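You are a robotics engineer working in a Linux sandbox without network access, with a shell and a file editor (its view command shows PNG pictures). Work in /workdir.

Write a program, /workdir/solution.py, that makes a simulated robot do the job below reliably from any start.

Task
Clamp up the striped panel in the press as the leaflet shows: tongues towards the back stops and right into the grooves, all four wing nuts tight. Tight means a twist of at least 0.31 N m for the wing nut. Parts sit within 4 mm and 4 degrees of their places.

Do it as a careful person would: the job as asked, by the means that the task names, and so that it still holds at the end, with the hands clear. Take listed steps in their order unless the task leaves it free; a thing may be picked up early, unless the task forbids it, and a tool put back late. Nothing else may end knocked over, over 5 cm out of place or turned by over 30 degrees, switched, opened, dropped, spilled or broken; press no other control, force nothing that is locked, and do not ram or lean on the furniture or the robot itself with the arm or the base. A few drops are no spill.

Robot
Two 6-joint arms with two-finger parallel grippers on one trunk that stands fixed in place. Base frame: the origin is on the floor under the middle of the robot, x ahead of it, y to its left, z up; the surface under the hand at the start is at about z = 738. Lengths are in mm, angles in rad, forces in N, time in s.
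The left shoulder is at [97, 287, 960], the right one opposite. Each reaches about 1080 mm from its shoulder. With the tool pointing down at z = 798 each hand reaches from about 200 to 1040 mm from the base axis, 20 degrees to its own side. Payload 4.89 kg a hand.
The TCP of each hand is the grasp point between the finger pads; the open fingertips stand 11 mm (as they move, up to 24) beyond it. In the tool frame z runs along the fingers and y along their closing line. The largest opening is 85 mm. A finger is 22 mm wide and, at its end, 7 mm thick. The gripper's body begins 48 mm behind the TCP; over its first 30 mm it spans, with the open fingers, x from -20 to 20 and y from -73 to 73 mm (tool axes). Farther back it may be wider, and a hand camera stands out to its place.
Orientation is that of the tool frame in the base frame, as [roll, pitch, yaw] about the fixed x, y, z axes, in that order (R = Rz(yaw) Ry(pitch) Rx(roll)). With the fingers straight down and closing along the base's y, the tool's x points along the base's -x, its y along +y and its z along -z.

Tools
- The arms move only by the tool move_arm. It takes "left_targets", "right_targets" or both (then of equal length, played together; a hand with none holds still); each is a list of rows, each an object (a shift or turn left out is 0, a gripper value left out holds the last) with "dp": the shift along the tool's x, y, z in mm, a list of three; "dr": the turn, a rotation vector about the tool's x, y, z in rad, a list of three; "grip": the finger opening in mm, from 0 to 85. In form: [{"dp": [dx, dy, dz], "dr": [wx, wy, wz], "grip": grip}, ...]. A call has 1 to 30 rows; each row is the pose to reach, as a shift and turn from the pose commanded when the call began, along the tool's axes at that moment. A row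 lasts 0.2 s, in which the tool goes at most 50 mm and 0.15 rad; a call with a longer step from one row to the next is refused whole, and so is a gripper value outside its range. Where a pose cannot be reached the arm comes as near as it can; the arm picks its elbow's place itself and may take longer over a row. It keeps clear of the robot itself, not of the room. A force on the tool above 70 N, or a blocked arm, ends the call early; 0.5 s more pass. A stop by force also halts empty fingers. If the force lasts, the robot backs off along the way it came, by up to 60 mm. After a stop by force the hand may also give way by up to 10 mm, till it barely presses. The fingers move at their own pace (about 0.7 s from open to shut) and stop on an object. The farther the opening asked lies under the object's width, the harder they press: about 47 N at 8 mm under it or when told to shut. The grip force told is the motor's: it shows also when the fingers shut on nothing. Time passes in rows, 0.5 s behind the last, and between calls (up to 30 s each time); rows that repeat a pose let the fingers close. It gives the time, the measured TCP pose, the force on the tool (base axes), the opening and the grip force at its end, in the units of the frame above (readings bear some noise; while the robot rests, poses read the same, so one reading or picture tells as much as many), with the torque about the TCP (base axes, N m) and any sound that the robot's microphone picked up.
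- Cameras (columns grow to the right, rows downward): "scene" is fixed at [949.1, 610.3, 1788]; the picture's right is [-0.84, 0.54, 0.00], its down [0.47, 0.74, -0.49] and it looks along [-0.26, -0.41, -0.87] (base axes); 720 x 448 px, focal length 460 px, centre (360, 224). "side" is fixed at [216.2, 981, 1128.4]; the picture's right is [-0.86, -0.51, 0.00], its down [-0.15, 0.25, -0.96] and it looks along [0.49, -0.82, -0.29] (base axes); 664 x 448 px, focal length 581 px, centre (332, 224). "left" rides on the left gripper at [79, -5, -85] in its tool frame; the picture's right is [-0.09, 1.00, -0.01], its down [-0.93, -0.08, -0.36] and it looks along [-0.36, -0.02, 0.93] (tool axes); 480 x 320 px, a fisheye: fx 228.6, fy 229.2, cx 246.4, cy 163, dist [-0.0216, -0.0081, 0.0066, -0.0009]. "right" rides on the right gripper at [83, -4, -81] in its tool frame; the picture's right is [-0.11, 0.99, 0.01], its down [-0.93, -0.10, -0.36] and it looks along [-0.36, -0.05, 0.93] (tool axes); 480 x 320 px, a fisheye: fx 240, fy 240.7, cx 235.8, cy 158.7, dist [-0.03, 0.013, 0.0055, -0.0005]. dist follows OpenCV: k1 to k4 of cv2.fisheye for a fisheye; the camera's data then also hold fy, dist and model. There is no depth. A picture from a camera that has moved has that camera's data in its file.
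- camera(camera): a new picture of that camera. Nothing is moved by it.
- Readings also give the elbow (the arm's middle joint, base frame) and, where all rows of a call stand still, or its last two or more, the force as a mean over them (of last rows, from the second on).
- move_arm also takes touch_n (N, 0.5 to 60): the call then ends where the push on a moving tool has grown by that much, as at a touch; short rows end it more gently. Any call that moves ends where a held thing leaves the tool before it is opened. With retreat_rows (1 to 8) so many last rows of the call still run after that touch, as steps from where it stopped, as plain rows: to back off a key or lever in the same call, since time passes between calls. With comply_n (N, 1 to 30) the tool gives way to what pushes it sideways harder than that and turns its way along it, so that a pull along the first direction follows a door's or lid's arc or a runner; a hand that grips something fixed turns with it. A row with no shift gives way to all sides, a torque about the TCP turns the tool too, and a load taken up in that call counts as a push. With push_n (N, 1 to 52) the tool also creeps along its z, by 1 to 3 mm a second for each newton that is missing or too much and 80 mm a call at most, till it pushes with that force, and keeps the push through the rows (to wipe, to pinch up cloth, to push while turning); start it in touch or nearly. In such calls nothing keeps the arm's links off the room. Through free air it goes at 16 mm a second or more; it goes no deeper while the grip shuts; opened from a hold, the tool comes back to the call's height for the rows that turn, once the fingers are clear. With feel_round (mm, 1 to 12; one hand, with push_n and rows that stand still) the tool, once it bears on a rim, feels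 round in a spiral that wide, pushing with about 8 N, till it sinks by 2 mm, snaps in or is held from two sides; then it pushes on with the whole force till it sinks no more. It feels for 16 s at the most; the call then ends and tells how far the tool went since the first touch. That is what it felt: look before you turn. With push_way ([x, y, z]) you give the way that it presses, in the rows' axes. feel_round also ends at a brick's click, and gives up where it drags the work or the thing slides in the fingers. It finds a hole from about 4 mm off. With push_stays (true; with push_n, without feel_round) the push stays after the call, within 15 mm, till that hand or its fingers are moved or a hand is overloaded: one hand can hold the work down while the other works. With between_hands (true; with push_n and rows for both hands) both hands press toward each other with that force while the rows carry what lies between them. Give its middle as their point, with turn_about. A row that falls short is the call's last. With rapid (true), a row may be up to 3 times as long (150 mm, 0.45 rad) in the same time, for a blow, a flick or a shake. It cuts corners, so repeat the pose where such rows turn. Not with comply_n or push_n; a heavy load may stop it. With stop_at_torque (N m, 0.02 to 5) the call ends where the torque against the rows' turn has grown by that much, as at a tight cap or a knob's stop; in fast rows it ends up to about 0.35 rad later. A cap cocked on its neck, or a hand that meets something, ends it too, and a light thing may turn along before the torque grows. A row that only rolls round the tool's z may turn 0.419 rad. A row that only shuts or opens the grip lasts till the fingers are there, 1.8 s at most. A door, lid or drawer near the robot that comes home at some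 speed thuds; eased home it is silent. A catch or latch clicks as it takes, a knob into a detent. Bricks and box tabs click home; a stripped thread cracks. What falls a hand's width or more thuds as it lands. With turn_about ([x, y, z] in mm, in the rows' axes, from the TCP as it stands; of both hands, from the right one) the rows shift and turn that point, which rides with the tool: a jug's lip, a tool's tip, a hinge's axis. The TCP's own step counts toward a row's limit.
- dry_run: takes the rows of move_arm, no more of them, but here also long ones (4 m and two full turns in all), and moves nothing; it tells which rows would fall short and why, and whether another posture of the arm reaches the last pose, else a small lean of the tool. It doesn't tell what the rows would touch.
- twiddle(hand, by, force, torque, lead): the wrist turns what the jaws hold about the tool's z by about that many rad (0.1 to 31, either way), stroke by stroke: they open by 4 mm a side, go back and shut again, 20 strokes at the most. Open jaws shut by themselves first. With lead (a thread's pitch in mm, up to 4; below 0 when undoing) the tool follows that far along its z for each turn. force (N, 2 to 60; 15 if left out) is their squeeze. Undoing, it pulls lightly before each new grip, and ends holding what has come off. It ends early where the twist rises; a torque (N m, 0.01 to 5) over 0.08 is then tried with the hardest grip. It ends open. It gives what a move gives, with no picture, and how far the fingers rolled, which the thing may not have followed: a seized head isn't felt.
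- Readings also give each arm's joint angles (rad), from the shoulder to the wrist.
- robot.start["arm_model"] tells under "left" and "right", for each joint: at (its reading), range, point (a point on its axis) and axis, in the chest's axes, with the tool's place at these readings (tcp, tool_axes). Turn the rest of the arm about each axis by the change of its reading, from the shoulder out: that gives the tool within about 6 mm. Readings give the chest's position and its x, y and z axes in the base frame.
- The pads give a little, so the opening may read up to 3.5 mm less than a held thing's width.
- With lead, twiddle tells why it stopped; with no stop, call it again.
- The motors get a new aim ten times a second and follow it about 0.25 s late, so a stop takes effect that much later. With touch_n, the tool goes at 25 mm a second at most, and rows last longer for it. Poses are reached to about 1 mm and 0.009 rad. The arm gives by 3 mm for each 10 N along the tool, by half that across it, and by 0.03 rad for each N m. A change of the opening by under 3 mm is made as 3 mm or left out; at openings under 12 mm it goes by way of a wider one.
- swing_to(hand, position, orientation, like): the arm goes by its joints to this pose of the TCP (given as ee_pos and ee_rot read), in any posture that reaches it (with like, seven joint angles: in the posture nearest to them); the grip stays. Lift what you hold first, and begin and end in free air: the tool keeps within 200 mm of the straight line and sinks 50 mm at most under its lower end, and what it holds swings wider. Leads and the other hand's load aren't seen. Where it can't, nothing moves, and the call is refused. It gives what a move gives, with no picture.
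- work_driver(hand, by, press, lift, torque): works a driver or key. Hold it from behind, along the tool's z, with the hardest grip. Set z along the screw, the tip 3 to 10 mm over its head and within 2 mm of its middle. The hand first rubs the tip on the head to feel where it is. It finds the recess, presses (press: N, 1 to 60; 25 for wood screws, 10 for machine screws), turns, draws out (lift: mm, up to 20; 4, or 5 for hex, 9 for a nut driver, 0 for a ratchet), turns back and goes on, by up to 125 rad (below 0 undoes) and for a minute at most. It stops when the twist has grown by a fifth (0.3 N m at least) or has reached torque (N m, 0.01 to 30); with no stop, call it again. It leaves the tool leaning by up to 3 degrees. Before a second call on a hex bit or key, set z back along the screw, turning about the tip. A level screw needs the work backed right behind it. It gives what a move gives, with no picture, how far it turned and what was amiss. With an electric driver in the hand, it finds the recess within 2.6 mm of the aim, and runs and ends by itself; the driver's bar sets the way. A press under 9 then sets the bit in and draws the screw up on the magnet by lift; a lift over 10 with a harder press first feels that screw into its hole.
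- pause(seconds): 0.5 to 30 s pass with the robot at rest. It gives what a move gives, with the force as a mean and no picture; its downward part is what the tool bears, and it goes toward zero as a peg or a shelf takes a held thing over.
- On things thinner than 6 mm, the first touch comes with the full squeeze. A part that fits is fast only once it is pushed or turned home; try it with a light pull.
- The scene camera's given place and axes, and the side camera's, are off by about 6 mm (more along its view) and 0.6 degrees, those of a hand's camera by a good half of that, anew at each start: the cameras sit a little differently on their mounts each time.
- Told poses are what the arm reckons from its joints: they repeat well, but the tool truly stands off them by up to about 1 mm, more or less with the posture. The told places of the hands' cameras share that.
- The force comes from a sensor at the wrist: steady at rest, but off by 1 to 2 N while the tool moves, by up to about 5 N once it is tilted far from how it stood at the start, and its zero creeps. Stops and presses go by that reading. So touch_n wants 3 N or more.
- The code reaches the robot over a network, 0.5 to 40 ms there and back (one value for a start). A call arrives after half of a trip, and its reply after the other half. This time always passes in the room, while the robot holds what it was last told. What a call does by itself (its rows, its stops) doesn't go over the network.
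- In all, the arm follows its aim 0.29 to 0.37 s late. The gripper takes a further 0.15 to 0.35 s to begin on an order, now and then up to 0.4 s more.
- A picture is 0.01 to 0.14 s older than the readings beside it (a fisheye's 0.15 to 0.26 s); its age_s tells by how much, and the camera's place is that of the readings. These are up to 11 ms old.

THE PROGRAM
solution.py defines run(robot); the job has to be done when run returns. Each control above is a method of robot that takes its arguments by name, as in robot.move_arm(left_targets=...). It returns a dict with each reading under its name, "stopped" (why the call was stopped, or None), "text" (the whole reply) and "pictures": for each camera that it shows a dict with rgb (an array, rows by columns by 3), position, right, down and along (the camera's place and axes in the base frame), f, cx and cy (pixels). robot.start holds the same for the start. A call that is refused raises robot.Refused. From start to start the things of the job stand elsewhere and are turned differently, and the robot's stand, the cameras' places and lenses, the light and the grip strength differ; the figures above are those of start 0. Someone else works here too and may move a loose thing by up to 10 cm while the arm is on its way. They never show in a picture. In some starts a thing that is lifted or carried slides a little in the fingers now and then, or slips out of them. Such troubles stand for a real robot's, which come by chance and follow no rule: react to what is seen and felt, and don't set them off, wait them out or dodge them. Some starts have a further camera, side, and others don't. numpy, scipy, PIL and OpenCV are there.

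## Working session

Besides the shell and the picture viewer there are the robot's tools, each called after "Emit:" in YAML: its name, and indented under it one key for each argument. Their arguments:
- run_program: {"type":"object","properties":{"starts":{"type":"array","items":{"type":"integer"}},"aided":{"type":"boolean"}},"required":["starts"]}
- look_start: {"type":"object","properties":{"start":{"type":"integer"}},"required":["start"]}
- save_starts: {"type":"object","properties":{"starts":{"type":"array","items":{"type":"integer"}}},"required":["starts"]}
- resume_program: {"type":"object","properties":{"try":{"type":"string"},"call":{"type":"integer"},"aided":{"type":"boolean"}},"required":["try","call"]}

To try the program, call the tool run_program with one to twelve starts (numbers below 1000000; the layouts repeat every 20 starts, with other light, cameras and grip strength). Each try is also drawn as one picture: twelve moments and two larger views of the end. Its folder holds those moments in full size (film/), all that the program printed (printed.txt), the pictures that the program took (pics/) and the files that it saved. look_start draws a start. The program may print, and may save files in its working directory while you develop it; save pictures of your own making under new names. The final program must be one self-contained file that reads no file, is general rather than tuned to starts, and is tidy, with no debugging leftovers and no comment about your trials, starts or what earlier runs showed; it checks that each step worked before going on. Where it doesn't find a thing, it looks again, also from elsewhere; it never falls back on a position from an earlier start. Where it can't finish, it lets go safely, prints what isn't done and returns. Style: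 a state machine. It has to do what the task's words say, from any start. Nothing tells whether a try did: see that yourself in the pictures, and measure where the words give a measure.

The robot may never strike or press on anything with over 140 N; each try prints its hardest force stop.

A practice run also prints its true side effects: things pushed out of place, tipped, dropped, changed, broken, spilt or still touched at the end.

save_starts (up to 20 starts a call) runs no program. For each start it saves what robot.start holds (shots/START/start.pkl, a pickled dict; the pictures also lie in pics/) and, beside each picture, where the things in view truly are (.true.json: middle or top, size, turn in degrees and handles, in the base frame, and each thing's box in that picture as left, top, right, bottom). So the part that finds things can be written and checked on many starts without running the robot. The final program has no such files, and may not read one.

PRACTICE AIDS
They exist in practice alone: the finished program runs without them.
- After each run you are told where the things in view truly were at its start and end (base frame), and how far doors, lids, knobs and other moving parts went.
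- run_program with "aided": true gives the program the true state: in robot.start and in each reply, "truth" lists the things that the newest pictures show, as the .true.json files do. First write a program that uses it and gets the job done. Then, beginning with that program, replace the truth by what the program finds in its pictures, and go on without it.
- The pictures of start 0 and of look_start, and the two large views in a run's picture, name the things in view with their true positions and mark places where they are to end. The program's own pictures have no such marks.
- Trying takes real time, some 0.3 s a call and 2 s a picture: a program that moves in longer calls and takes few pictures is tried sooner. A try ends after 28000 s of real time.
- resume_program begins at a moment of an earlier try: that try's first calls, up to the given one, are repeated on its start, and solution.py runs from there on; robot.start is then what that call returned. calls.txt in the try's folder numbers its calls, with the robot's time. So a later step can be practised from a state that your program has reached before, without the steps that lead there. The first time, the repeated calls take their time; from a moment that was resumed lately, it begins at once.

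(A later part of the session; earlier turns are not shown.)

```bash
cd /workdir; cat src/00_head.py src/10_vision.py
```

```text
"""Clamps up the striped panel: five staves, two bars and four wing nuts go into the press.

Lengths are in mm and angles in rad. All seeing is done with the hands' cameras, which are first calibrated on the press.
"""
import functools
import itertools

import cv2
import numpy as np
from scipy import ndimage, optimize
from scipy.spatial.transform import Rotation

PI = np.pi
UP = np.array([0.0, 0.0, 1.0])
MOUNT_SPREAD = np.array([4.0, 4.0, 5.0, 0.01, 0.01, 0.01])
WORK_AREA = ((250.0, 1200.0), (-760.0, 800.0))
ROUGH_TABLE_HEIGHT = 738.0


class Mishap(Exception):
    """A step went wrong; it may succeed after a new look at the table."""


class Stuck(Exception):
    """The job cannot be finished."""
# ---------------------------------------------------------------- geometry

def turn(vector):
    return Rotation.from_rotvec(np.asarray(vector, float)).as_matrix()


def turn_z(angle):
    return turn([0.0, 0.0, angle])


def rotvec(matrix):
    return Rotation.from_matrix(matrix).as_rotvec()


def wrap(angle, period=2 * PI):
    return (angle + period / 2) % period - period / 2


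def unit(vectors):
    return vectors / (np.linalg.norm(vectors, axis=-1, keepdims=True) + 1e-12)


def ramp(values, none, full):
    return np.clip((values - none) / (full - none), 0.0, 1.0)


def dotted(corners, spacing):
    """Points along the straight ways from corner to corner."""
    corners = np.array(corners, float)
    return np.concatenate([np.linspace(start, end, int(np.linalg.norm(end - start) / spacing) + 2)
                           for start, end in zip(corners, corners[1:])])


def grid(xs, ys, zs):
    return np.stack(np.meshgrid(xs, ys, zs, indexing="ij"), -1).astype(float)


def square(place, reach):
    return [(middle - reach, middle + reach) for middle in place[:2]]


class View:
    """One picture of a hand's fisheye camera, with a correction of the camera's told place."""

    def __init__(self, picture, mount, table_tone):
        self.rgb = picture["rgb"].astype(np.float32)
        self.table_tone = table_tone
        self.told_place = np.array(picture["position"], float)
        left, _, right = np.linalg.svd(np.array([picture[k] for k in ("right", "down", "along")], float))
        self.told_axes = left @ right
        self.focal = np.array([picture["f"], picture["fy"]])
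        self.centre = np.array([picture["cx"], picture["cy"]]) - 0.5
        self.dist = np.array(picture["dist"], float)
        rows, cols = np.indices(self.rgb.shape[:2])
        self.usable = np.hypot((cols - self.centre[0]) / self.focal[0], (rows - self.centre[1]) / self.focal[1]) < 0.98
        self.usable[:2] = self.usable[-2:] = self.usable[:, :2] = self.usable[:, -2:] = False
        self.set_mount(mount)

    def set_mount(self, mount):
        self.place = self.told_place + mount[:3] @ self.told_axes
        self.axes = turn(mount[3:6]) @ self.told_axes

    def _stretch(self, angle):
        return np.polyval(np.r_[self.dist[::-1], 1.0], angle * angle)

    def project(self, points):
        local = (np.asarray(points, float) - self.place) @ self.axes.T
        radius = np.hypot(local[..., 0], local[..., 1]) + 1e-9
        angle = np.minimum(np.arctan2(radius, local[..., 2]), 1.6)
        return local[..., :2] * (angle * self._stretch(angle) / radius)[..., None] * self.focal + self.centre

    def sees(self, pixels):
        col = np.clip(np.rint(pixels[..., 0]).astype(int), 0, self.usable.shape[1] - 1)
        row = np.clip(np.rint(pixels[..., 1]).astype(int), 0, self.usable.shape[0] - 1)
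        return self.usable[row, col]

    def colours(self, pixels):
        flat = pixels.reshape(pixels.shape[0], -1, 2).astype(np.float32)
        found = cv2.remap(self.rgb, flat, None, cv2.INTER_LINEAR, borderMode=cv2.BORDER_REPLICATE)
        return found.reshape(pixels.shape[:-1] + (3,))

    def tones(self, pixels):
        """Lightness, redness and yellowness, as logarithms and against the table's."""
        red, green, blue = np.moveaxis(np.log(self.colours(pixels) + 3.0), -1, 0)
        return np.stack([green, red - green, green - blue], -1) - self.table_tone

    def hide(self, corners):
        """Marks the picture of the convex body with these corners as unusable."""
        blend = np.linspace(0, 1, 6)[:, None, None, None]
        pixels = self.project((corners[:, None] * blend + corners[None] * (1 - blend)).reshape(-1, 3))
        mask = self.usable.astype(np.uint8)
        cv2.fillConvexPoly(mask, cv2.convexHull(np.rint(pixels).astype(np.int32)), 0)
        self.usable = mask > 0


class Plan:
    """A level patch as seen from straight above, blended from views; the steepest view counts most."""

    def __init__(self, views, area, height, pixel):
        (x0, x1), (y0, y1) = area
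        self.pixel = pixel
        self.points = grid(np.arange(x0, x1, pixel), np.arange(y0, y1, pixel), [height])[:, :, 0]
        total, weights = 0.0, 1e-12
        for view in views:
            pixels = view.project(self.points)
            weight = view.sees(pixels) * unit(view.place - self.points)[..., 2] ** 12
            total, weights = total + view.tones(pixels) * weight[..., None], weights + weight
        self.tones = (total / weights[..., None]).astype(np.float32)
        self.seen = weights > 1e-4

    def offsets(self, reach):
        """The x and y of the cells of a filter kernel."""
        cells = int(reach / self.pixel) + 1
        return np.mgrid[-cells:cells + 1, -cells:cells + 1] * self.pixel

    @staticmethod
    def contrast(values, inside, around):
        """At each cell, the mean of the values under one kernel less that under another."""
        return cv2.filter2D(values, -1, (inside / inside.sum() - around / around.sum()).astype(np.float32))

    def peaks(self, score, least):
        """The cells that score best within 20 mm round them, the best first."""
        rows, cols = np.nonzero((score > least) & (score == ndimage.maximum_filter(score, int(40 / self.pixel))))
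        return sorted(zip(rows, cols), key=lambda cell: -score[cell])[:30]

    def largest_patch(self, mask):
        """The outline of the largest patch of the mask, in mm."""
        mask = cv2.morphologyEx((mask & self.seen).astype(np.uint8), cv2.MORPH_OPEN, np.ones((5, 5)))
        outlines = cv2.findContours(mask, cv2.RETR_EXTERNAL, cv2.CHAIN_APPROX_NONE)[0]
        cols, rows = max(outlines, key=cv2.contourArea, default=np.zeros((1, 1, 2), int))[:, 0].T
        return self.points[rows, cols, :2].astype(np.float32)


class Shape:
    """Boxes, upright posts and level rings at nominal size, which give the edges that a camera can see."""

    def __init__(self, boxes=(), posts=(), rings=(), lines=None, spacing=5.0):
        self.boxes = np.array(boxes, float).reshape(-1, 2, 3)
        self.posts = list(posts)
        self.spacing = spacing
        if lines is None:
            lines = [line for box in self.boxes for line in self.box_edges(box)]
        pieces = [self._line(*line) for line in lines] + [self._ring(*ring) for ring in rings]
        self.points, self.tangents = (np.concatenate(part) for part in zip(*pieces))
        cores = [((x - .7 * r, y - .7 * r, low), (x + .7 * r, y + .7 * r, high - .5)) for x, y, r, low, high in self.posts]
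        self.solids = np.concatenate([self.boxes, np.array(cores, float).reshape(-1, 2, 3)])

    @staticmethod
    def box_edges(box):
        corners = list(itertools.product(*np.transpose(box)))
        return [(corners[i], corners[i | bit]) for i in range(8) for bit in (1, 2, 4) if not i & bit]

    def _line(self, start, end):
        start, end = np.array(start, float), np.array(end, float)
        length = np.linalg.norm(end - start)
        count = int(max(length / self.spacing, min(length / 2.5, 12))) if length > 6 else 0
        share = np.linspace(2.0, length - 2.0, count)[:, None] / max(length, 1.0)
        return start + (end - start) * share, np.tile(unit(end - start), (count, 1))

    @staticmethod
    def _ring(x, y, z, radius):
        angle = np.linspace(0, 2 * PI, 20, endpoint=False)
        out = np.c_[np.cos(angle), np.sin(angle), 0 * angle]
        return [x, y, z] + radius * out, np.cross(UP, out)

    def outline(self, eye):
        """Edge points and their directions, with the posts' flanks as seen from the eye."""
        pieces = [(self.points, self.tangents)]
        for x, y, radius, low, high in self.posts:
            towards = eye[:2] - [x, y]
            if np.linalg.norm(towards) > 2 * radius:
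                for sign in (-1, 1):
                    angle = np.arctan2(towards[1], towards[0]) + sign * np.arccos(radius / np.linalg.norm(towards))
                    flank = [x + radius * np.cos(angle), y + radius * np.sin(angle)]
                    pieces.append(self._line(flank + [low], flank + [high]))
        return (np.concatenate(part) for part in zip(*pieces))

    def blocks(self, points, eye):
        """Tells for each point whether the shape stands between it and the eye."""
        way = (eye - points)[:, None, None, :]
        reach = (self.solids + np.array([[0.05], [-0.05]]) - points[:, None, None, :]) / np.where(abs(way) < 1e-9, 1e-9, way)
        enter, leave = reach.min(2).max(2), reach.max(2).min(2)
        return ((np.maximum(enter, 0) < np.minimum(leave, 1))).any(1)


class Body:
    """A shape at a place, turned and scaled."""

    def __init__(self, shape, place, axes, scale):
        self.shape, self.place, self.axes, self.scale = shape, np.array(place, float), axes, scale

    @property
    def yaw(self):
        return float(np.arctan2(self.axes[1, 0], self.axes[0, 0]))

    @property
    def corners(self):
        return self.world([corner for box in self.shape.solids for corner in itertools.product(*box.T)])

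    @property
    def middle(self):
        return self.world((self.shape.solids[:, 0].min(0) + self.shape.solids[:, 1].max(0)) / 2)

    @property
    def tilt(self):
        return float(np.arccos(np.clip(self.axes[2, 2], -1, 1)))

    def world(self, points):
        return self.place + self.scale * np.asarray(points, float) @ self.axes.T

    def local(self, points):
        return (np.asarray(points, float) - self.place) @ self.axes / self.scale

    def blocks(self, points, eye):
        return self.shape.blocks(self.local(points), self.local(eye))

    def distance(self, points):
        """How near the points come to the body; below zero inside it."""
        low, high = self.shape.solids[:, 0], self.shape.solids[:, 1]
        outside = abs(self.local(points).reshape(-1, 1, 3) - (low + high) / 2) - (high - low) / 2
        return self.scale * float(np.min(np.linalg.norm(np.maximum(outside, 0), axis=2) + np.minimum(outside.max(2), 0)))

    def surface(self):
        """Points along the edges of the body's solids."""
        edges = [edge for box in self.shape.solids for edge in Shape.box_edges(box)]
        return self.world(np.concatenate([dotted(edge, 5.0) for edge in edges]))

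    def turned(self, roll=0.0, pitch=0.0, yaw=0.0):
        return self.moved(np.array([0.0, 0.0, 0.0, roll, pitch, yaw, 0.0]))

    def shifted(self, x=0.0, y=0.0, z=0.0):
        return self.moved(np.array([x, y, z, 0.0, 0.0, 0.0, 0.0]))

    def moved(self, change):
        """The body shifted and turned along its own axes, and scaled, by the seven numbers given."""
        return Body(self.shape, self.place + self.axes @ change[:3], self.axes @ turn(change[3:6]), self.scale + change[6])


def clearance(points, bodies):
    return min((body.distance(points) for body in bodies), default=np.inf)


# ---------------------------------------------------------------- fitting shapes to the edges in pictures

class EdgeMatch:
    """Pairs the edge points of a body that a view should show with the picture's edges near them."""

    STEP = 0.5

    def __init__(self, view, body, reach, others=()):
        self.view = view
        eye = body.local(view.place)
        points, tangents = body.shape.outline(eye)
        pixels = view.project(body.world(points))
        along = view.project(body.world(points + tangents)) - pixels
        keep = view.sees(pixels) & ~body.shape.blocks(points, eye) & (np.linalg.norm(along, axis=1) > 0.15)
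        for other in others:
            keep &= ~other.blocks(body.world(points), view.place)
        points, pixels, along = points[keep], pixels[keep], along[keep]
        stride = np.linalg.norm(along, axis=1) * body.shape.spacing
        along = unit(along)
        normals = along[:, ::-1] * [1, -1]
        room = self._room(pixels, along, normals, stride)
        keep = room > 3.0
        self.points, self.normals = points[keep], normals[keep]
        self.offsets, self.weights = np.zeros((2, int(keep.sum())))
        if keep.any():
            self._search(pixels[keep], along[keep], np.minimum(reach, np.maximum(room[keep] / 2, reach - 2.0)), reach)
        self.targets = pixels[keep] + self.normals * self.offsets[:, None]

    @staticmethod
    def _room(pixels, along, normals, stride):
        """How far each point lies from the next edge that runs beside it; edges close together blur into one."""
        apart = pixels[None] - pixels[:, None]
        across = abs(np.einsum("ijk,ik->ij", apart, normals))
        ahead = abs(np.einsum("ijk,ik->ij", apart, along))
        beside = (abs(along @ along.T) > 0.97) & (ahead < 0.6 * stride[:, None]) & (across > 0.35)
        return np.where(beside, across, 99.0).min(1, initial=99.0)

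    def _search(self, pixels, along, limit, reach):
        steps = np.arange(-reach - 2, reach + 2.01, self.STEP)
        grid = (pixels[:, None, None] + self.normals[:, None, None] * steps[None, :, None, None]
                + along[:, None, None] * np.linspace(-1.5, 1.5, 4)[None, None, :, None])
        profile = np.sqrt(self.view.colours(grid).mean(2) + 10.0)
        slope = np.linalg.norm(ndimage.gaussian_filter1d(profile, 1.4, axis=1, order=1), axis=2) / self.STEP
        before, here, after = slope[:, :-2], slope[:, 1:-1], slope[:, 2:]
        steps = steps[1:-1]
        peak = (here > before) & (here >= after) & (abs(steps) <= limit[:, None]) & self.view.sees(grid[:, 1:-1, 1])
        merit = np.where(peak, here * np.exp(-0.5 * (steps / (0.8 * reach)) ** 2), 0.0)
        pick = np.arange(len(pixels)), merit.argmax(1)
        curve = np.minimum(before[pick] - 2 * here[pick] + after[pick], -1e-9)
        self.offsets = steps[pick[1]] + self.STEP * np.clip(0.5 * (before[pick] - after[pick]) / curve, -1, 1)
        self.weights = np.where(merit[pick] > 0, np.clip((here[pick] - 0.12) / 0.3, 0.0, 1.0), 0.0)

    def errors(self, body):
        return ((self.view.project(body.world(self.points)) - self.targets) * self.normals).sum(1)


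def refine(errors, weights, start, spread, softness):
    """A few robust Gauss-Newton steps; spread tells how far each number may stray from zero (0: held)."""
    values, free = start.copy(), np.flatnonzero(spread)
    for _ in range(3):
        base = errors(values)
        slopes = np.stack([(errors(values + 1e-4 * spread[i] * np.eye(len(values))[i]) - base) * 1e4 for i in free], 1)
        trust = weights / (1 + (base / softness) ** 2) ** 2
        normal = slopes.T @ (slopes * trust[:, None]) + np.eye(len(free))
        values[free] -= spread[free] * np.linalg.solve(normal, slopes.T @ (base * trust) + values[free] / spread[free])
    return values


def fit(body, views, spread, reaches=(8, 5, 3, 2), others=(), mount=None):
    """Fits a body to the views; gives it with the share of its edges that the pictures bear out.

    With a mount, that correction of the camera's place is fitted too, and changed in place.
    """
    values = np.r_[np.zeros(7), np.zeros(6) if mount is None else mount]
    spread = np.r_[spread, np.zeros(6) if mount is None else MOUNT_SPREAD]

    def errors(trial):
        if mount is not None:
            mount[:] = trial[7:]
            for view in views:
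                view.set_mount(mount)
        moved = body.moved(trial)
        return np.concatenate([match.errors(moved) for match in matches])

    support = 0.0
    for reach in reaches:
        matches = [EdgeMatch(view, body.moved(values), reach, others) for view in views]
        weights = np.concatenate([match.weights for match in matches] + [[]])
        if np.count_nonzero(weights) < 10:
            return body, 0.0
        values = refine(errors, weights, values, spread, reach / 2)
        support = float(np.mean((weights > 0.1) & (abs(errors(values)) < 1.0)))
    return body.moved(values), support
```

```bash
cd /workdir; cat src/20_things.py
```

```text
# ---------------------------------------------------------------- the things of the job, at nominal size

RAIL_Y, RAIL_TOP, STOP_X, FENCE_Y, FENCE_END, STUD_X, STUD_TOP = 80.0, 34.4, 85.8, 130.4, -64.2, 112.4, 85.0
PLATE, BED = 5.5, 36.0  # the top of the press's plate, and the height at which the staves bear on the rails
HALF_LENGTH, STAVE_WIDTH, STAVE_HEIGHT, TONGUE, BAR_WIDTH, BAR_HEIGHT = 130.0, 32.0, 20.0, 5.0, 30.0, 22.0
HUB_RADIUS, HUB_HEIGHT, BORE_RADIUS, WING_SPAN, WING_TIP_HEIGHT, WING_HEIGHT = 9.5, 12.0, 3.75, 42.4, 16.0, 23.0


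def rectangle(x0, x1, y0, y1, z):
    corners = [(x0, y0, z), (x0, y1, z), (x1, y1, z), (x1, y0, z)]
    return list(zip(corners, corners[1:] + corners[:1]))


def press_shape():
    """The origin lies on the table between the studs, x points to the back stops and y to the side fence."""
    boxes = [((-129.0, -119.6, 0.0), (129.7, 139.4, PLATE)), ((FENCE_END, FENCE_Y, PLATE), (85.0, 139.0, 49.0))]
    for y in (-RAIL_Y, RAIL_Y):
        boxes += [((-126.7, y - 14.5, PLATE), (127.9, y + 14.5, RAIL_TOP)),
                  ((STOP_X, y - 14.5, RAIL_TOP), (97.4, y + 14.5, 50.1))]
    label = rectangle(-122.8, -102.1, -45.3, 45.3, PLATE + 0.2)
    studs = list(itertools.product((-STUD_X, STUD_X), (-RAIL_Y, RAIL_Y)))
    return Shape(boxes, [(x, y, 3.6, RAIL_TOP, STUD_TOP) for x, y in studs], [(x, y, STUD_TOP, 3.6) for x, y in studs],
                 label + [line for box in boxes for line in Shape.box_edges(box)])


def stick_shape(width, height, tongue=False, holes=False):
    """A stave or a bar: the origin lies under its middle, x runs along it and the tongue points along y."""
    boxes = [((-HALF_LENGTH, -width / 2, 0.0), (HALF_LENGTH, width / 2, height))]
    lines = rectangle(-HALF_LENGTH, HALF_LENGTH, -width / 2, width / 2, height)
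    if tongue:
        boxes.append(((-HALF_LENGTH, width / 2, 7.0), (HALF_LENGTH, width / 2 + TONGUE, 13.0)))
        lines.append(((-HALF_LENGTH, width / 2 + TONGUE, 13.0), boxes[1][1]))
    return Shape(boxes, rings=[(x, 0.0, height, 4.6) for x in (-STUD_X, STUD_X) if holes], lines=lines)


def nut_shape():
    """The origin lies under the hub, and the wings stand along x."""
    wings = [((9.0, -2.35, 6.0), (20.5, 2.35, 22.5)), ((-20.5, -2.35, 6.0), (-9.0, 2.35, 22.5))]
    crests = [((side * 10.5, y, WING_HEIGHT), (side * 20.0, y, WING_HEIGHT)) for side in (-1, 1) for y in (-2.35, 2.35)]
    return Shape(wings, [(0.0, 0.0, HUB_RADIUS, 0.0, HUB_HEIGHT)],
                 [(0.0, 0.0, HUB_HEIGHT, radius) for radius in (HUB_RADIUS, BORE_RADIUS)], crests, spacing=2.0)


def nut_mesh():
    """The corners of a nut, and its faces from one wing to the other as (corner numbers, outward direction)."""
    def prism(low, high):
        first, count, middle = len(corners), len(low), (low + high).mean(0) / 2
        corners.extend([*low, *high])
        sides = [[i, (i + 1) % count, (i + 1) % count + count, i + count] for i in range(count)]
        for face in (first + np.array(face) for face in [*sides, range(count), range(count, 2 * count)]):
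            a, b, c = (corners[i] for i in face[:3])
            yield face, np.cross(b - a, c - a) * np.sign(np.cross(b - a, c - a) @ (a - middle))

    corners = []
    circle = np.array([turn_z(angle)[0] for angle in np.arange(14) * PI / 7])
    wing = np.array([(9, 0, 4.5), (13, 0, 4.5), (21.3, 0, 16), (20.5, 0, 21), (18, 0, 23), (12, 0, 23), (8, 0, 14)])
    wings = [list(prism(wing * [side, 1, 1] - [0, 2.35, 0], wing * [side, 1, 1] + [0, 2.35, 0])) for side in (-1, 1)]
    hub, bore = (list(prism(circle * radius, circle * radius + UP * HUB_HEIGHT)) for radius in (HUB_RADIUS, BORE_RADIUS))
    return np.array(corners), wings[0] + hub + bore[-2:] + wings[1]


PRESS, NUT = press_shape(), nut_shape()
NUT_CORNERS, NUT_FACES = nut_mesh()
UPRIGHT, UPSIDE_DOWN = np.eye(3), turn([PI, 0, 0])
ON_ITS_SIDE = [turn([tilt, 0, 0]) @ turn_z(roll) for tilt, roll in ((2.147, 0), (PI / 2, 0), (PI / 2, 0.34), (PI / 2, -0.34))]
PLAIN_STAVE = stick_shape(STAVE_WIDTH, STAVE_HEIGHT)
TONGUED_STAVE = stick_shape(STAVE_WIDTH, STAVE_HEIGHT, tongue=True)
BAR = stick_shape(BAR_WIDTH, BAR_HEIGHT, holes=True)
LEAFLET, LEAFLET_LEAN = Shape([((0.0, -200.0, 0.0), (70.0, 200.0, 282.0))]), 0.43


# ---------------------------------------------------------------- finding things in pictures

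def best_fit(guesses, views, spread, reaches, others=()):
    """The best of the fits that begin at the guesses; the earlier ones win a close call."""
    fits = [fit(guess, views, spread, reaches, others) for guess in guesses]
    return fits[np.argmax([support - 0.003 * rank for rank, (_, support) in enumerate(fits)])]


def steepest(views, place, count):
    """The views that look most steeply down on a place."""
    showing = [view for view in views if view.sees(view.project(place))]
    return sorted(showing, key=lambda view: -unit(view.place - place)[2])[:count]


def find_press(view, floor):
    """The press in one picture from above, roughly, or None."""
    plan = Plan([view], WORK_AREA, floor + RAIL_TOP / 2, 2.5)
    redness = ndimage.gaussian_filter(plan.tones[..., 1], 1.2)
    below = plan.seen & (np.linalg.norm(plan.points[..., :2] - view.place[:2], axis=2) < 400)
    centre, sides, angle = cv2.minAreaRect(plan.largest_patch(below & (redness < np.median(redness[below]) - 0.13)))
    if min(sides) < 200 or max(sides) > 350:
        return None
    guesses = [Body(PRESS, [centre[0] - 4, centre[1] - shift, floor], turn_z(wrap(np.radians(angle), PI / 2)), scale)
               for scale in (0.94, 1.0, 1.06) for shift in (3, 10, 17, 24)]
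    return best_fit(guesses, [view], [20, 20, 0, 0, 0, 0.1, 0.08], (8, 5, 3, 2))[0]


def find_leaflet(views, press):
    """The leaning face of the leaflet that stands behind the press, or None."""
    plan = Plan(views, WORK_AREA, press.place[2], 3.0)
    lightness, redness, yellowness = np.moveaxis(plan.tones, -1, 0)
    behind = (abs(press.local(plan.points)[..., :2] - [260, 0]) < [120, 480]).all(-1)
    outline = plan.largest_patch(ndimage.binary_closing((lightness > 0.35) & (redness + yellowness < 0.15) & behind,
                                                        np.ones((1, 41))))
    hull = cv2.approxPolyDP(cv2.convexHull(outline), 6, True)[:, 0]
    edges = np.roll(hull, -1, axis=0) - hull
    front = np.argmin(edges @ press.axes[:2, 1])
    axes = turn_z(np.arctan2(edges[front, 0], -edges[front, 1]))
    depth, across = ((outline - hull[front]) @ axes[:2, :2]).T
    foot = across[depth < 12]
    if np.ptp(foot) < 150:
        return None
    middle = np.r_[hull[front], press.place[2]] + axes[:, 1] * (foot.min() + foot.max()) / 2
    return Body(LEAFLET, middle, axes @ turn([0.0, LEAFLET_LEAN, 0.0]), (np.ptp(foot) + 8) / 400)


def stick_likeness(tones):
    """How much the tones look like those of a bar, a walnut stave and a pine stave, from 0 to 1."""
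    lightness, redness, yellowness = np.moveaxis(tones, -1, 0)
    red_excess = np.exp(lightness) * (np.exp(redness) - 1)
    return {"bar": ramp(redness, 0.38, 0.52) * np.maximum(ramp(red_excess, 0.45, 0.75), ramp(redness, 0.9, 1.2)),
            "walnut": ramp(redness, 0.05, 0.22) * ramp(redness, 0.62, 0.48) * ramp(lightness, 0.45, 0.22)
            * ramp(lightness, -0.9, -0.55),
            "pine": ramp(lightness, 0.18, 0.42) * ramp(redness + yellowness, 0.0, 0.1)}


def find_sticks(views, area, floor, scale):
    """The staves and bars that lie level at the height floor, as (clearness, kind, body), the clearest first."""
    plan = Plan(views, area, floor + STAVE_HEIGHT * scale, 3.5)
    likeness = stick_likeness(plan.tones)
    layers = np.stack(list(likeness.values()), -1).astype(np.float32)
    x, y = plan.offsets(HALF_LENGTH * scale + 15)
    yaws, scores = np.radians(np.arange(-90, 90, 3)), []
    for yaw in yaws:
        outside = np.maximum(abs(x * np.cos(yaw) + y * np.sin(yaw)) - HALF_LENGTH * scale,
                             abs(y * np.cos(yaw) - x * np.sin(yaw)) - STAVE_WIDTH / 2 * scale)
        scores.append(plan.contrast(layers, outside < 0, (outside > 3) & (outside < 15)))
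    found = []
    for kind, score in zip(likeness, np.moveaxis(np.array(scores), -1, 0)):
        while (best := score.max()) > 0.35:
            index, row, col = np.unravel_index(score.argmax(), score.shape)
            body = Body(BAR if kind == "bar" else PLAIN_STAVE, [*plan.points[row, col, :2], floor], turn_z(yaws[index]), scale)
            score[:, (abs(body.local(plan.points))[..., :2] < [HALF_LENGTH + 15, 26]).all(-1)] = 0
            body, support = best_fit([body.shifted(shift) for shift in (0, -6, 6)], steepest(views, body.place, 3),
                                     [5, 3, 0, 0, 0, 0.03, 0], (3, 2))
            found.append((best * support, kind, body))
    return sorted((entry for entry in found if entry[0] > 0.2), key=lambda entry: -entry[0])


def resting_nut(place, attitude, yaw, scale):
    """A nut that lies in one of its stable attitudes, with its middle over a place on some level face."""
    axes = turn_z(yaw) @ attitude
    foot = place - scale * np.r_[axes[:2, 2] * WING_HEIGHT / 2, (NUT_CORNERS @ axes[2]).min()]
    return Body(NUT, foot, axes, scale)


def find_standing_nuts(views, area, floor, scale):
    """The nuts that stand at the height floor, as (clearness, body): each a light ring round a dark bore."""
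    plan = Plan(views, area, floor + HUB_HEIGHT * scale, 1.25)
    blue = plan.tones[..., 0] - plan.tones[..., 2]
    x, y = plan.offsets(15 * scale) / scale
    radius = np.hypot(x, y)
    ring = (radius > 5.2) & (radius < 8.2)
    contrasts = [plan.contrast(blue, ring & (side > 0.7 * radius), radius < 2.5) for side in (x, y, -x, -y)]
    contrasts.append(2 * plan.contrast(blue, ring, (radius > 11) & (radius < 14)))
    score = np.min(contrasts, axis=0) * ndimage.minimum_filter(plan.seen, 15)
    found = []
    for cell in plan.peaks(score, 0.18):
        place = np.r_[plan.points[cell][:2], floor]
        turned = [resting_nut(place, UPRIGHT, yaw, scale) for yaw in np.radians(np.arange(0, 180, 3))]
        crests = np.array([body.world(grid([-17, -14, 14, 17], [-1, 1], [WING_HEIGHT]).reshape(-1, 3)) for body in turned])
        shine = sum(view.tones(view.project(crests))[..., 0].mean(1) for view in steepest(views, place, 2))
        found.append((score[cell], turned[np.argmax(shine)]))
    return found


def find_lying_nuts(views, area, floor, scale):
    """The nuts that lie on their side at the height floor, as (clearness, body): each two light wings and a hub."""
    plan = Plan(views, area, floor + HUB_RADIUS * scale, 2.0)
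    blue = plan.tones[..., 0] - plan.tones[..., 2]
    offsets = plan.offsets(30 * scale) / scale
    yaws, scores = np.arange(24) * PI / 12, []
    for yaw in yaws:
        x, y = np.tensordot(turn_z(-yaw)[:2, :2], offsets, 1)
        spots = np.array([np.hypot(x - 14.5, y + 3), np.hypot(x + 14.5, y + 3), np.hypot(x, y - 3)])
        around = (spots.min(0) > 9) & ((abs(x) > 14) | (abs(y - 5) > 8))
        scores.append(np.min([plan.contrast(blue, spot < 4.5, around & (spot < 14)) for spot in spots], axis=0))
    ring = abs(np.hypot(*offsets) - 28) < 2
    unrest = np.subtract(*(ndimage.percentile_filter(blue, share, footprint=ring) for share in (85, 15)))
    score = (2 * np.max(scores, axis=0) - 1.5 * unrest) * ndimage.minimum_filter(plan.seen, 23)
    return [(score[cell], resting_nut(np.r_[plan.points[cell][:2], floor], ON_ITS_SIDE[1],
                                      yaws[np.argmax([layer[cell] for layer in scores])], scale))
            for cell in plan.peaks(score, 0.18)]


class NutMatch:
    """Tells what share of all that stands out near a place is explained by a nut whose faces are each of one colour."""

    def __init__(self, views, place):
        self.patches = []
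        for view in steepest(views, place, 3):
            middle = view.project(place)
            radius = int(36 * view.focal[0] / np.linalg.norm(view.place - place))
            pixels = np.rint(middle) + np.moveaxis(np.mgrid[-radius:radius + 1, -radius:radius + 1][::-1], 0, -1)
            ground = cv2.medianBlur(view.rgb.astype(np.uint8), 2 * int(0.7 * radius) + 1)
            ground = cv2.remap(ground, pixels.astype(np.float32), None, cv2.INTER_NEAREST)
            used = view.sees(pixels) & (np.linalg.norm(pixels - middle, axis=2) < radius)
            colours = np.log(view.colours(pixels)[used] + 40.0)
            oddness = np.sum((colours - np.log(ground[used] + 40.0)) ** 2, axis=1)
            self.patches.append((view, pixels[0, 0], used, colours, oddness))

    def share(self, nut):
        shares = []
        for view, origin, used, colours, oddness in self.patches:
            eye, labels = nut.local(view.place), np.zeros(used.shape, np.uint8)
            corners = np.rint((view.project(nut.world(NUT_CORNERS)) - origin) * 16).astype(np.int32)
            for label, (face, outwards) in enumerate(NUT_FACES[::1 if eye[0] > 0 else -1], 1):
                if (eye - NUT_CORNERS[face[0]]) @ outwards > 0:
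                    cv2.fillConvexPoly(labels, corners[face], label, shift=4)
            covered = labels[used] > 0
            labels, colours = labels[used][covered], colours[covered]
            even = sum(np.bincount(labels, channel) ** 2 / np.maximum(np.bincount(labels), 1) for channel in colours.T)
            shares.append((oddness[covered].sum() - np.sum(colours ** 2) + even.sum()) / oddness.sum())
        return sum(shares) / max(len(shares), 1)

    def fit(self, guess):
        """Slides and turns a nut about the upright until it fits best; gives it with its share."""
        def moved(change):
            spin = turn_z(change[2] / 15)
            return Body(NUT, guess.middle + [*change[:2], 0] + spin @ (guess.place - guess.middle), spin @ guess.axes, guess.scale)

        best = optimize.minimize(lambda change: -self.share(moved(change)), np.zeros(3), method="Nelder-Mead",
                                 options={"initial_simplex": 2.5 * np.eye(4, 3), "xatol": 0.15, "fatol": 0.01})
        return moved(best.x), -best.fun


def identify_nut(views, place, scale):
    """The nut that lies near a place on a level face, in whatever attitude, and how well it fits."""
    area = square(place, 32)
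    guesses = [resting_nut(place, UPRIGHT, 0.0, scale)]
    for attitude, rise in ((UPRIGHT, 0.0), (UPSIDE_DOWN, WING_HEIGHT - HUB_HEIGHT)):
        for _, body in find_standing_nuts(views, area, place[2] + rise * scale, scale)[:1]:
            guesses += [resting_nut(np.r_[body.place[:2], place[2]], attitude, body.yaw + yaw, scale)
                        for yaw in np.arange(6) * PI / 6]
    for _, body in find_lying_nuts(views, area, place[2], scale)[:1]:
        guesses += [resting_nut(np.r_[body.middle[:2], place[2]], attitude, body.yaw + yaw, scale)
                    for attitude in ON_ITS_SIDE for yaw in np.arange(6) * PI / 3]
    return max(map(NutMatch(views, place + UP * HUB_HEIGHT).fit, guesses), key=lambda found: found[1])


def find_nuts(views, area, floor, scale):
    """The nuts that lie at the height floor, as (clearness, kind, body)."""
    found = []
    for clearness, guess in find_standing_nuts(views, area, floor, scale) + find_lying_nuts(views, area, floor, scale):
        body, share = identify_nut(views, np.r_[guess.middle[:2], floor], scale)
        found.append((np.sqrt(clearness) * share, "nut", body))
    return found


def find_fallen_nut(views, press):
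    """A nut on the panel or a bar, as if it stood upright, or None; it shows as a grey patch among the warm colours."""
    top = BED + STAVE_HEIGHT
    plan = Plan(views, square(press.place, 180), press.world([0, 0, top + 10])[2], 1.0)
    warmth = ndimage.gaussian_filter(plan.tones[..., 1:].sum(-1), 1.0)
    panel = (abs(press.local(plan.points)[..., :2] - [STOP_X - 2.5 * STAVE_WIDTH, 0]) < [72, 124]).all(-1)
    outline = plan.largest_patch(panel & ndimage.binary_closing(warmth < 0.45 * np.median(warmth[panel]), iterations=3))
    centre, sides, angle = cv2.minAreaRect(outline)
    if not 20 < max(sides) < 60:
        return None
    on_bar = abs(abs(press.local([*centre, 0])[1]) - RAIL_Y) < BAR_WIDTH / 2
    floor = press.world([0, 0, top + on_bar * BAR_HEIGHT])[2]
    return resting_nut(np.r_[centre, floor], UPRIGHT, np.radians(angle) + PI / 2 * np.argmax(sides), press.scale)


def lengthwise_tone(view, stave, y, z, others):
    """The middling tone along a line that runs the length of a stave; not a number where too little of it shows."""
    points = stave.world(grid(np.arange(-120, 121, 3), [y], [z]).reshape(-1, 3))
    pixels = view.project(points)
    shown = view.sees(pixels)
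    for other in others:
        shown &= ~other.blocks(points, view.place)
    return np.median(view.tones(pixels)[shown], axis=0) if shown.sum() >= 10 else np.full(3, np.nan)


def tongue_sign(view, stave, side, others):
    """From straight above: how much wood colour lies beside an edge, against that of the top (a tongue gives over 0.4)."""
    tones = np.array([lengthwise_tone(view, stave, side * y, z, others) for y, z in ((19.0, 13.0), (10.0, STAVE_HEIGHT))])
    warmth = np.exp(tones[:, 0]) * (np.exp(tones[:, 1]) - np.exp(-tones[:, 2]))
    return float(warmth[0] / warmth[1])


def groove_sign(view, stave, side, others):
    """From the side: by how much the middle of an edge is darker than both its lips (a plain edge gives about 0)."""
    lightness = np.array([lengthwise_tone(view, stave, side * STAVE_WIDTH / 2, z, others)[0] for z in range(3, 18)])
    return float(np.max(np.minimum(lightness[:-10], lightness[10:]) - lightness[5:-5]))


def end_shortfall(view, stave):
    """From above: by how much the wood stops short of the body's end at the fence, where the press's green begins."""
    shortfalls = np.arange(-6, 30, 0.25)
    points = stave.world(grid(shortfalls - HALF_LENGTH, np.arange(-6, 13), [STAVE_HEIGHT])[:, :, 0])
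    redness = np.median(view.tones(view.project(points))[..., 1], axis=1)
    return shortfalls[np.argmax(ndimage.gaussian_filter1d(redness, 5, order=1))]
```

```bash
cd /workdir; cat src/30_hand.py src/40_grasps.py
```

```text
# ---------------------------------------------------------------- hands

FINGER_HALF_WIDTH, FINGER_THICKNESS, WIDE_OPEN = 11.0, 12.5, 85.0


def pointing_down(yaw, lean=0.0):
    """Tool axes with the camera behind the direction yaw; lean tips the fingers towards that direction."""
    return turn_z(yaw) @ turn([0.0, -lean, 0.0]) @ np.diag([-1.0, 1.0, -1.0])


def fingertip(gap):
    """How far the fingertips stand beyond the TCP at this opening."""
    return np.sqrt(57.5 ** 2 - (gap / 2 - 5.7) ** 2) - 33.3


def finger_hulls(gap, margin):
    """Corners of convex bodies that hold the fingers and their links, in tool axes."""
    tip, inner = fingertip(gap) + margin, gap / 2 - margin
    pad = [(inner, tip), (gap / 2 + 8 + margin, tip), (gap / 2 + 15 + margin, tip - 40), (inner, tip - 40)]
    links = [(inner, tip - 40), (gap / 2 + 32 + margin, tip - 44), (80, -95), (0, -95), (0, -72)]
    return [np.array([(x, side * y, z) for x in (-half - margin, half + margin) for y, z in section])
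            for side in (-1, 1) for half, section in ((FINGER_HALF_WIDTH, pad), (20, links))]


@functools.lru_cache
def gripper_surface(gap):
    """Points on the outside of the fingers, the camera and the wrist, in tool axes."""
    tip, inner = fingertip(gap), gap / 2
    finger = [(FINGER_HALF_WIDTH, inner, tip), (FINGER_HALF_WIDTH, inner + 7, tip),
              (FINGER_HALF_WIDTH, inner + FINGER_THICKNESS, tip - 19), (14, inner + 14, tip - 35),
              (14, inner + 30, tip - 45), (14, inner + 32.5, tip - 51), (20, 73, -75)]
    fingers = dotted(finger, 3.0)[:, None] * grid(np.linspace(-1, 1, 5), [-1, 1], [1]).reshape(-1, 3)
    around = np.array([turn_z(angle)[0] for angle in np.arange(0, 2 * PI, 0.35)])
    wrist = np.concatenate([around * radius - UP * back for back, radius in ((80, 40), (130, 45), (200, 55), (280, 55))])
    camera = [80, -4, -85] + 30 * unit(grid(*[np.linspace(-1, 1, 4)] * 3).reshape(-1, 3))
    return np.concatenate([fingers.reshape(-1, 3), wrist, camera])


class Hand:
    """One arm with its gripper and camera. Poses are in the base frame."""

    BASE, SIDE_OFFSET, WRIST_OFFSET, TOOL_LENGTH, ARM_LENGTH, WRIST_RANGE = (60.0, 420.0), 134.0, 100.0, 242.0, 817.0, 2.85

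    def __init__(self, robot, name):
        self.robot, self.name = robot, name
        self.side = 1 if name == "left" else -1
        self.base = np.array(robot.start["chest position"]) + [self.BASE[0], self.side * self.BASE[1], 0.0]
        self.mount, self.table_tone = np.zeros(6), np.zeros(3)
        self.sight = 0.0  # how far from the fingers the camera sees along a stave that they hold
        self.press = None  # the press, where this arm reckons it to be
        self.part = self.load = None  # the part in the fingers, and its body in tool axes
        self.note(robot.start)
        self.aim, self.aim_axes = self.place, self.axes

    def note(self, reply):
        self.place = np.array(reply[f"{self.name}_ee_pos"], float)
        self.axes = Rotation.from_euler("xyz", reply[f"{self.name}_ee_rot"]).as_matrix()
        self.force = np.array(reply[f"{self.name}_force"], float)
        self.torque = np.array(reply[f"{self.name}_ft_torque"], float)
        self.gap = float(reply[f"{self.name}_finger_gap"])

    def distance(self, place, axes):
        """How far the hand stands off a pose; a hundredth of a radian counts as a millimetre."""
        return np.linalg.norm(self.place - place) + 100 * np.linalg.norm(rotvec(self.axes.T @ axes))

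    def heading(self, place, axes=None):
        """The direction in which the arm stretches for this pose; the wrist's range is centred on it."""
        wrist = np.asarray(place) - self.base - (0 if axes is None else self.TOOL_LENGTH * axes[:, 2])
        return np.arctan2(wrist[1], wrist[0]) + self.side * np.arcsin(min(self.SIDE_OFFSET / np.hypot(*wrist[:2]), 1.0))

    def wrist(self, place, axes):
        """How far the end of the forearm lies ahead of the shoulder and above it, for this pose."""
        ahead, across = turn_z(self.heading(place, axes)).T[:2]
        wrist = place - self.base - self.TOOL_LENGTH * axes[:, 2] - self.WRIST_OFFSET * unit(np.cross(axes[:, 2], across))
        return wrist @ ahead, wrist[2]

    def spare_reach(self, place, axes):
        """By how much the arm could stretch beyond this pose."""
        return self.ARM_LENGTH - np.hypot(*self.wrist(place, axes))

    def wrist_turn(self, place, axes):
        """How far the wrist is wound back, against the sense of tightening, from the middle of its range."""
        return self.yaw_and_lean(place, axes)[0] - self.heading(place, axes)

    def reaches(self, place, axes, lift=0.0):
        """Whether the arm gets to this pose with its forearm well up, and from there straight up by lift."""
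        return (min(self.spare_reach(place + UP * rise, axes) for rise in (0.0, lift)) > 8
                and abs(self.wrist_turn(place, axes)) < self.WRIST_RANGE
                and self.base[2] + self.wrist(place, axes)[1] > place[2] + 85)

    def within_reach(self, place, axes):
        """The pose, drawn in towards the shoulder as far as the arm's length demands."""
        inwards = -turn_z(self.heading(place, axes))[:, 0]
        return place + inwards * 1.2 * max(8 - self.spare_reach(place, axes), 0.0), axes

    def yaw_and_lean(self, place, axes):
        sine = np.cross(-UP, axes[:, 2])
        lean = unit(sine) * np.arctan2(np.linalg.norm(sine), -axes[2, 2])
        upright = turn(-lean) @ axes
        heading = self.heading(place, axes)
        return heading + wrap(np.arctan2(-upright[1, 0], -upright[0, 0]) - heading), lean

    def path(self, start, end, step=46.0, roll=0.128):
        """Poses, a row apart, along the straight way between two poses; the wrist keeps within its range."""
        (yaw0, lean0), (yaw1, lean1) = self.yaw_and_lean(*start), self.yaw_and_lean(*end)
        angle = np.hypot(yaw1 - yaw0, np.linalg.norm(lean1 - lean0))
        count = max(1, int(np.ceil(max(np.linalg.norm(end[0] - start[0]) / step, angle / roll))))
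        return [(start[0] + (end[0] - start[0]) * share,
                 turn(lean0 + (lean1 - lean0) * share) @ pointing_down(yaw0 + (yaw1 - yaw0) * share))
                for share in np.arange(1, count + 1) / count]

    def play(self, poses, grip=None, **options):
        """Runs the poses as rows; gives why the arm stopped early, or None."""
        for first in range(0, len(poses), 30):
            chunk = poses[first:first + 30]
            rows = [{"dp": ((place - self.aim) @ self.aim_axes).tolist(), "dr": rotvec(self.aim_axes.T @ axes).tolist()}
                    for place, axes in chunk]
            if grip is not None:
                rows[0]["grip"] = float(grip)
            reply = self.robot.move_arm(**{f"{self.name}_targets": rows}, **options)
            self.note(reply)
            short = self.distance(*chunk[-1]) > (5 if "out of reach" in reply["text"] else 60)
            if stopped := reply["stopped"] or ("out of reach" if short else None):
                self.aim, self.aim_axes = self.place, self.axes
                if "row's line" in stopped:
                    self.aim_axes = min(chunk, key=lambda pose: np.linalg.norm(pose[0] - self.place))[1]
                return stopped
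            self.aim, self.aim_axes = chunk[-1]
        return None

    def attempt(self, place=None, axes=None, via=(), step=46.0, roll=0.128, rest=0, **options):
        """Goes through the poses in via to a pose and stands there for so many rows; gives why it stopped, or None."""
        end = (self.aim if place is None else np.array(place, float), self.aim_axes if axes is None else axes)
        stations = [(self.aim, self.aim_axes), *via, end]
        poses = [pose for start, stop in zip(stations, stations[1:]) for pose in self.path(start, stop, step, roll)]
        stopped = self.play(poses + [end] * rest, **options)
        if self.part and (self.gap < 10 or "left the tool" in (stopped or "")):
            kind, self.part, self.load = self.part.kind, None, None
            raise Mishap(f"the {kind} slipped out of the fingers")
        return stopped

    def move(self, *pose, **options):
        if stopped := self.attempt(*pose, **options):
            raise Mishap(f"the {self.name} arm was stopped: {stopped}")

    def feel(self, way, force, step=2.0):
        """Goes along a way until something pushes back with this force; tells whether it did."""
        return self.attempt(self.aim + way, step=step, touch_n=force) is not None

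    def roll(self, angle, pace, rest=0, **options):
        """Turns about the tool's own z, by the pace in each row; tells whether a torque stopped it."""
        count = int(abs(angle) / pace) + 1
        shares = np.minimum(np.arange(1, count + rest + 1) / count, 1.0)
        stopped = self.play([(self.aim, self.aim_axes @ turn_z(angle * share)) for share in shares], **options) or ""
        if stopped and "torque grew" not in stopped and "left the tool" not in stopped:
            raise Mishap(f"the {self.name} arm was stopped: {stopped}")
        return "torque grew" in stopped

    def feel_round(self, radius):
        """Presses down lightly and searches in a spiral until the load sinks into place."""
        self.note(self.robot.move_arm(**{f"{self.name}_targets": [{}, {}]}, push_n=6, feel_round=radius,
                                      push_way=(-UP @ self.aim_axes).tolist()))
        self.aim, self.aim_axes = self.place, self.axes

    def rise(self, height, **options):
        self.move(*self.within_reach(self.aim + UP * height, self.aim_axes), **options)

    def release(self, opening):
        self.part = self.load = None
        self.attempt(grip=min(opening, WIDE_OPEN))

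    def hold(self, body):
        """Notes where the body in the fingers is now."""
        self.load = Body(body.shape, (body.place - self.place) @ self.axes, self.axes.T @ body.axes, body.scale)

    def held_body(self):
        return Body(self.load.shape, self.place + self.axes @ self.load.place, self.axes @ self.load.axes, self.load.scale)

    def outside(self, gap):
        """Points on the hand and its load, in tool axes."""
        return np.concatenate([gripper_surface(round(gap))] + ([self.load.surface()] if self.load else []))

    def look(self):
        """A picture with the fingers masked out; the arm should have come to rest."""
        reply = self.robot.camera(camera=self.name)
        view = View(reply["pictures"][self.name], self.mount, self.table_tone)
        line = grid(np.arange(130), [0], [6]).reshape(-1, 3)
        self.sight = line[view.sees(view.project(self.place + line @ self.axes.T)), 0].max()
        for corners in finger_hulls(self.gap, 1.5 if self.mount.any() else 6.0):
            view.hide(self.place + corners @ self.axes.T)
        return view


def tool_pose(load, body):
    """The pose of the tool that brings a load, given in tool axes, to where the body is."""
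    axes = body.axes @ load.axes.T
    return body.place - axes @ load.place, axes


# ---------------------------------------------------------------- parts and how to take them

class Part:
    """A loose part. Once a stave is inspected, its body's y points to the edge that has to face the back stops."""

    def __init__(self, kind, body, level=0.0):
        self.kind, self.body = kind, body
        self.level = level  # how far above the table the face is on which it lies
        self.inspected = kind == "bar"
        self.groove = None  # how clearly a stave's other edge shows a groove

    @property
    def tongued(self):
        return self.body.shape is TONGUED_STAVE

    @property
    def tipped(self):
        return self.body.tilt > 0.5


class Grasp:
    """A way to hold a part: the fingers close over a width round a point and reach down to a height above its foot."""

    def __init__(self, point, yaw, lean, width, play, tip_height, fit_for_work):
        self.axes = pointing_down(yaw, lean)
        depth = (point[2] - tip_height - FINGER_HALF_WIDTH * abs(np.sin(lean))) / np.cos(lean)
        self.offset = point + self.axes[:, 2] * (depth - fingertip(width))
        self.width, self.opening = width, width + 2 * play
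        self.fit_for_work = fit_for_work
        self.awkwardness = 4 * abs(lean) + abs(point[0]) / 100 + tip_height / 5 - play / 2

    def pose(self, body):
        return body.place + body.axes @ self.offset, body.axes @ self.axes


def stick_grasps(hand, part):
    """For work a stave or bar is held so that one end lies in the camera's sight; any other hold serves to shift it."""
    scale = part.body.scale
    tongue = TONGUE if part.tongued else 0.0
    width, tip_heights = (BAR_WIDTH, (4.0, 8.0, 11.0)) if part.kind == "bar" else (STAVE_WIDTH + tongue, (3.0, 5.0))
    holds = [(np.clip(hand.sight - 12, 78 * scale, 98), 0.0)] + [(from_end, lean) for from_end in range(16, 245, 19) for lean in (0.0, 0.3)]
    for (from_end, lean), yaw, play, tip_height in itertools.product(holds, (0.0, PI), (5.0, 2.5), tip_heights):
        point = np.array([(from_end - HALF_LENGTH * scale) * np.cos(yaw), tongue / 2 * scale, 12.0])
        yield Grasp(point, yaw, lean, width * scale, play, tip_height, (from_end, lean) == holds[0])


def nut_grasps(part, work_lean):
    """A nut is held by its hub or its wing tips; for work, with the lean that the arm needs at the stud."""
    scale = part.body.scale
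    for lean, yaw, play in itertools.product([work_lean, *np.arange(-0.6, 0.61, 0.1)], (0.0, PI), (6.0, 3.5)):
        corner = turn_z(yaw)[:, 0] * np.clip(25 * lean, -6, 6)
        yield Grasp(corner + UP * 8, yaw, lean, 2 * HUB_RADIUS * scale, play, 2.0, lean is work_lean)
        yield Grasp(UP * 17 * scale, yaw + PI / 2, lean, WING_SPAN * scale, play, 6.0, lean is work_lean)


def righting_lean(load_axes):
    """The lean of the tool that brings a load, with these axes in the tool's, nearest to upright."""
    return max((-1.05, 0.45), key=lambda lean: (pointing_down(0.0, lean) @ load_axes)[2, 2])


def tipped_nut_grasps(part):
    """A tipped nut is held by its wing tips, at best with a lean from which the hand can swing it upright."""
    nut = part.body
    foot = np.r_[nut.world([0, 0, WING_TIP_HEIGHT])[:2], nut.world(NUT_CORNERS)[:, 2].min()]
    ground = Body(NUT, foot, turn_z(nut.yaw), nut.scale)
    for lean, yaw, play in itertools.product(np.arange(-0.45, 0.46, 0.15), (PI / 2, -PI / 2), (7.0, 4.0)):
        grasp = Grasp(turn_z(yaw)[:, 0] * 16 * lean + UP * 4, yaw, lean, WING_SPAN * nut.scale, play, 0.3, False)
        place, axes = grasp.pose(ground)
        grasp.offset, grasp.axes = (place - nut.place) @ nut.axes, nut.axes.T @ axes
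        grasp.awkwardness = -4 * (pointing_down(0.0, righting_lean(grasp.axes.T)) @ grasp.axes.T)[2, 2] - play / 4
        yield grasp


def fallen_nut_grasps(part):
    """A nut whose attitude is not known is held low down, the long or the short way."""
    for quarter, play in itertools.product(range(4), (7.0, 4.0)):
        width = WING_SPAN if quarter % 2 else HUB_RADIUS + WING_HEIGHT / 2
        yield Grasp(UP * 4, quarter * PI / 2, 0.0, width * part.body.scale, play + quarter % 2, 1.0, False)


def shifting_grasps(hand, part):
    if part.kind != "nut":
        return stick_grasps(hand, part)
    if part.level:
        return fallen_nut_grasps(part)
    return tipped_nut_grasps(part) if part.tipped else nut_grasps(part, 0.0)


class Screw:
    """A stud of the press, and the state of the nut on it."""

    PITCH = 1.25

    def __init__(self, x, y):
        self.x, self.y = x, y
        self.yaw = None  # the direction of the nut's wings
        self.caught_at = None  # the height of the nut's foot when it took the thread
        self.turned = 0.0
        self.twist = 0.0
        self.tight = False

    @property
    def name(self):
        return f"{'back' if self.x > 0 else 'front'} {'left' if self.y > 0 else 'right'}"

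    def top(self, press):
        return press.world([self.x, self.y, STUD_TOP])

    def nut(self, press):
        height = self.caught_at - self.turned * self.PITCH / (2 * PI)
        return Body(NUT, [*self.top(press)[:2], height], turn_z(self.yaw), press.scale)
```

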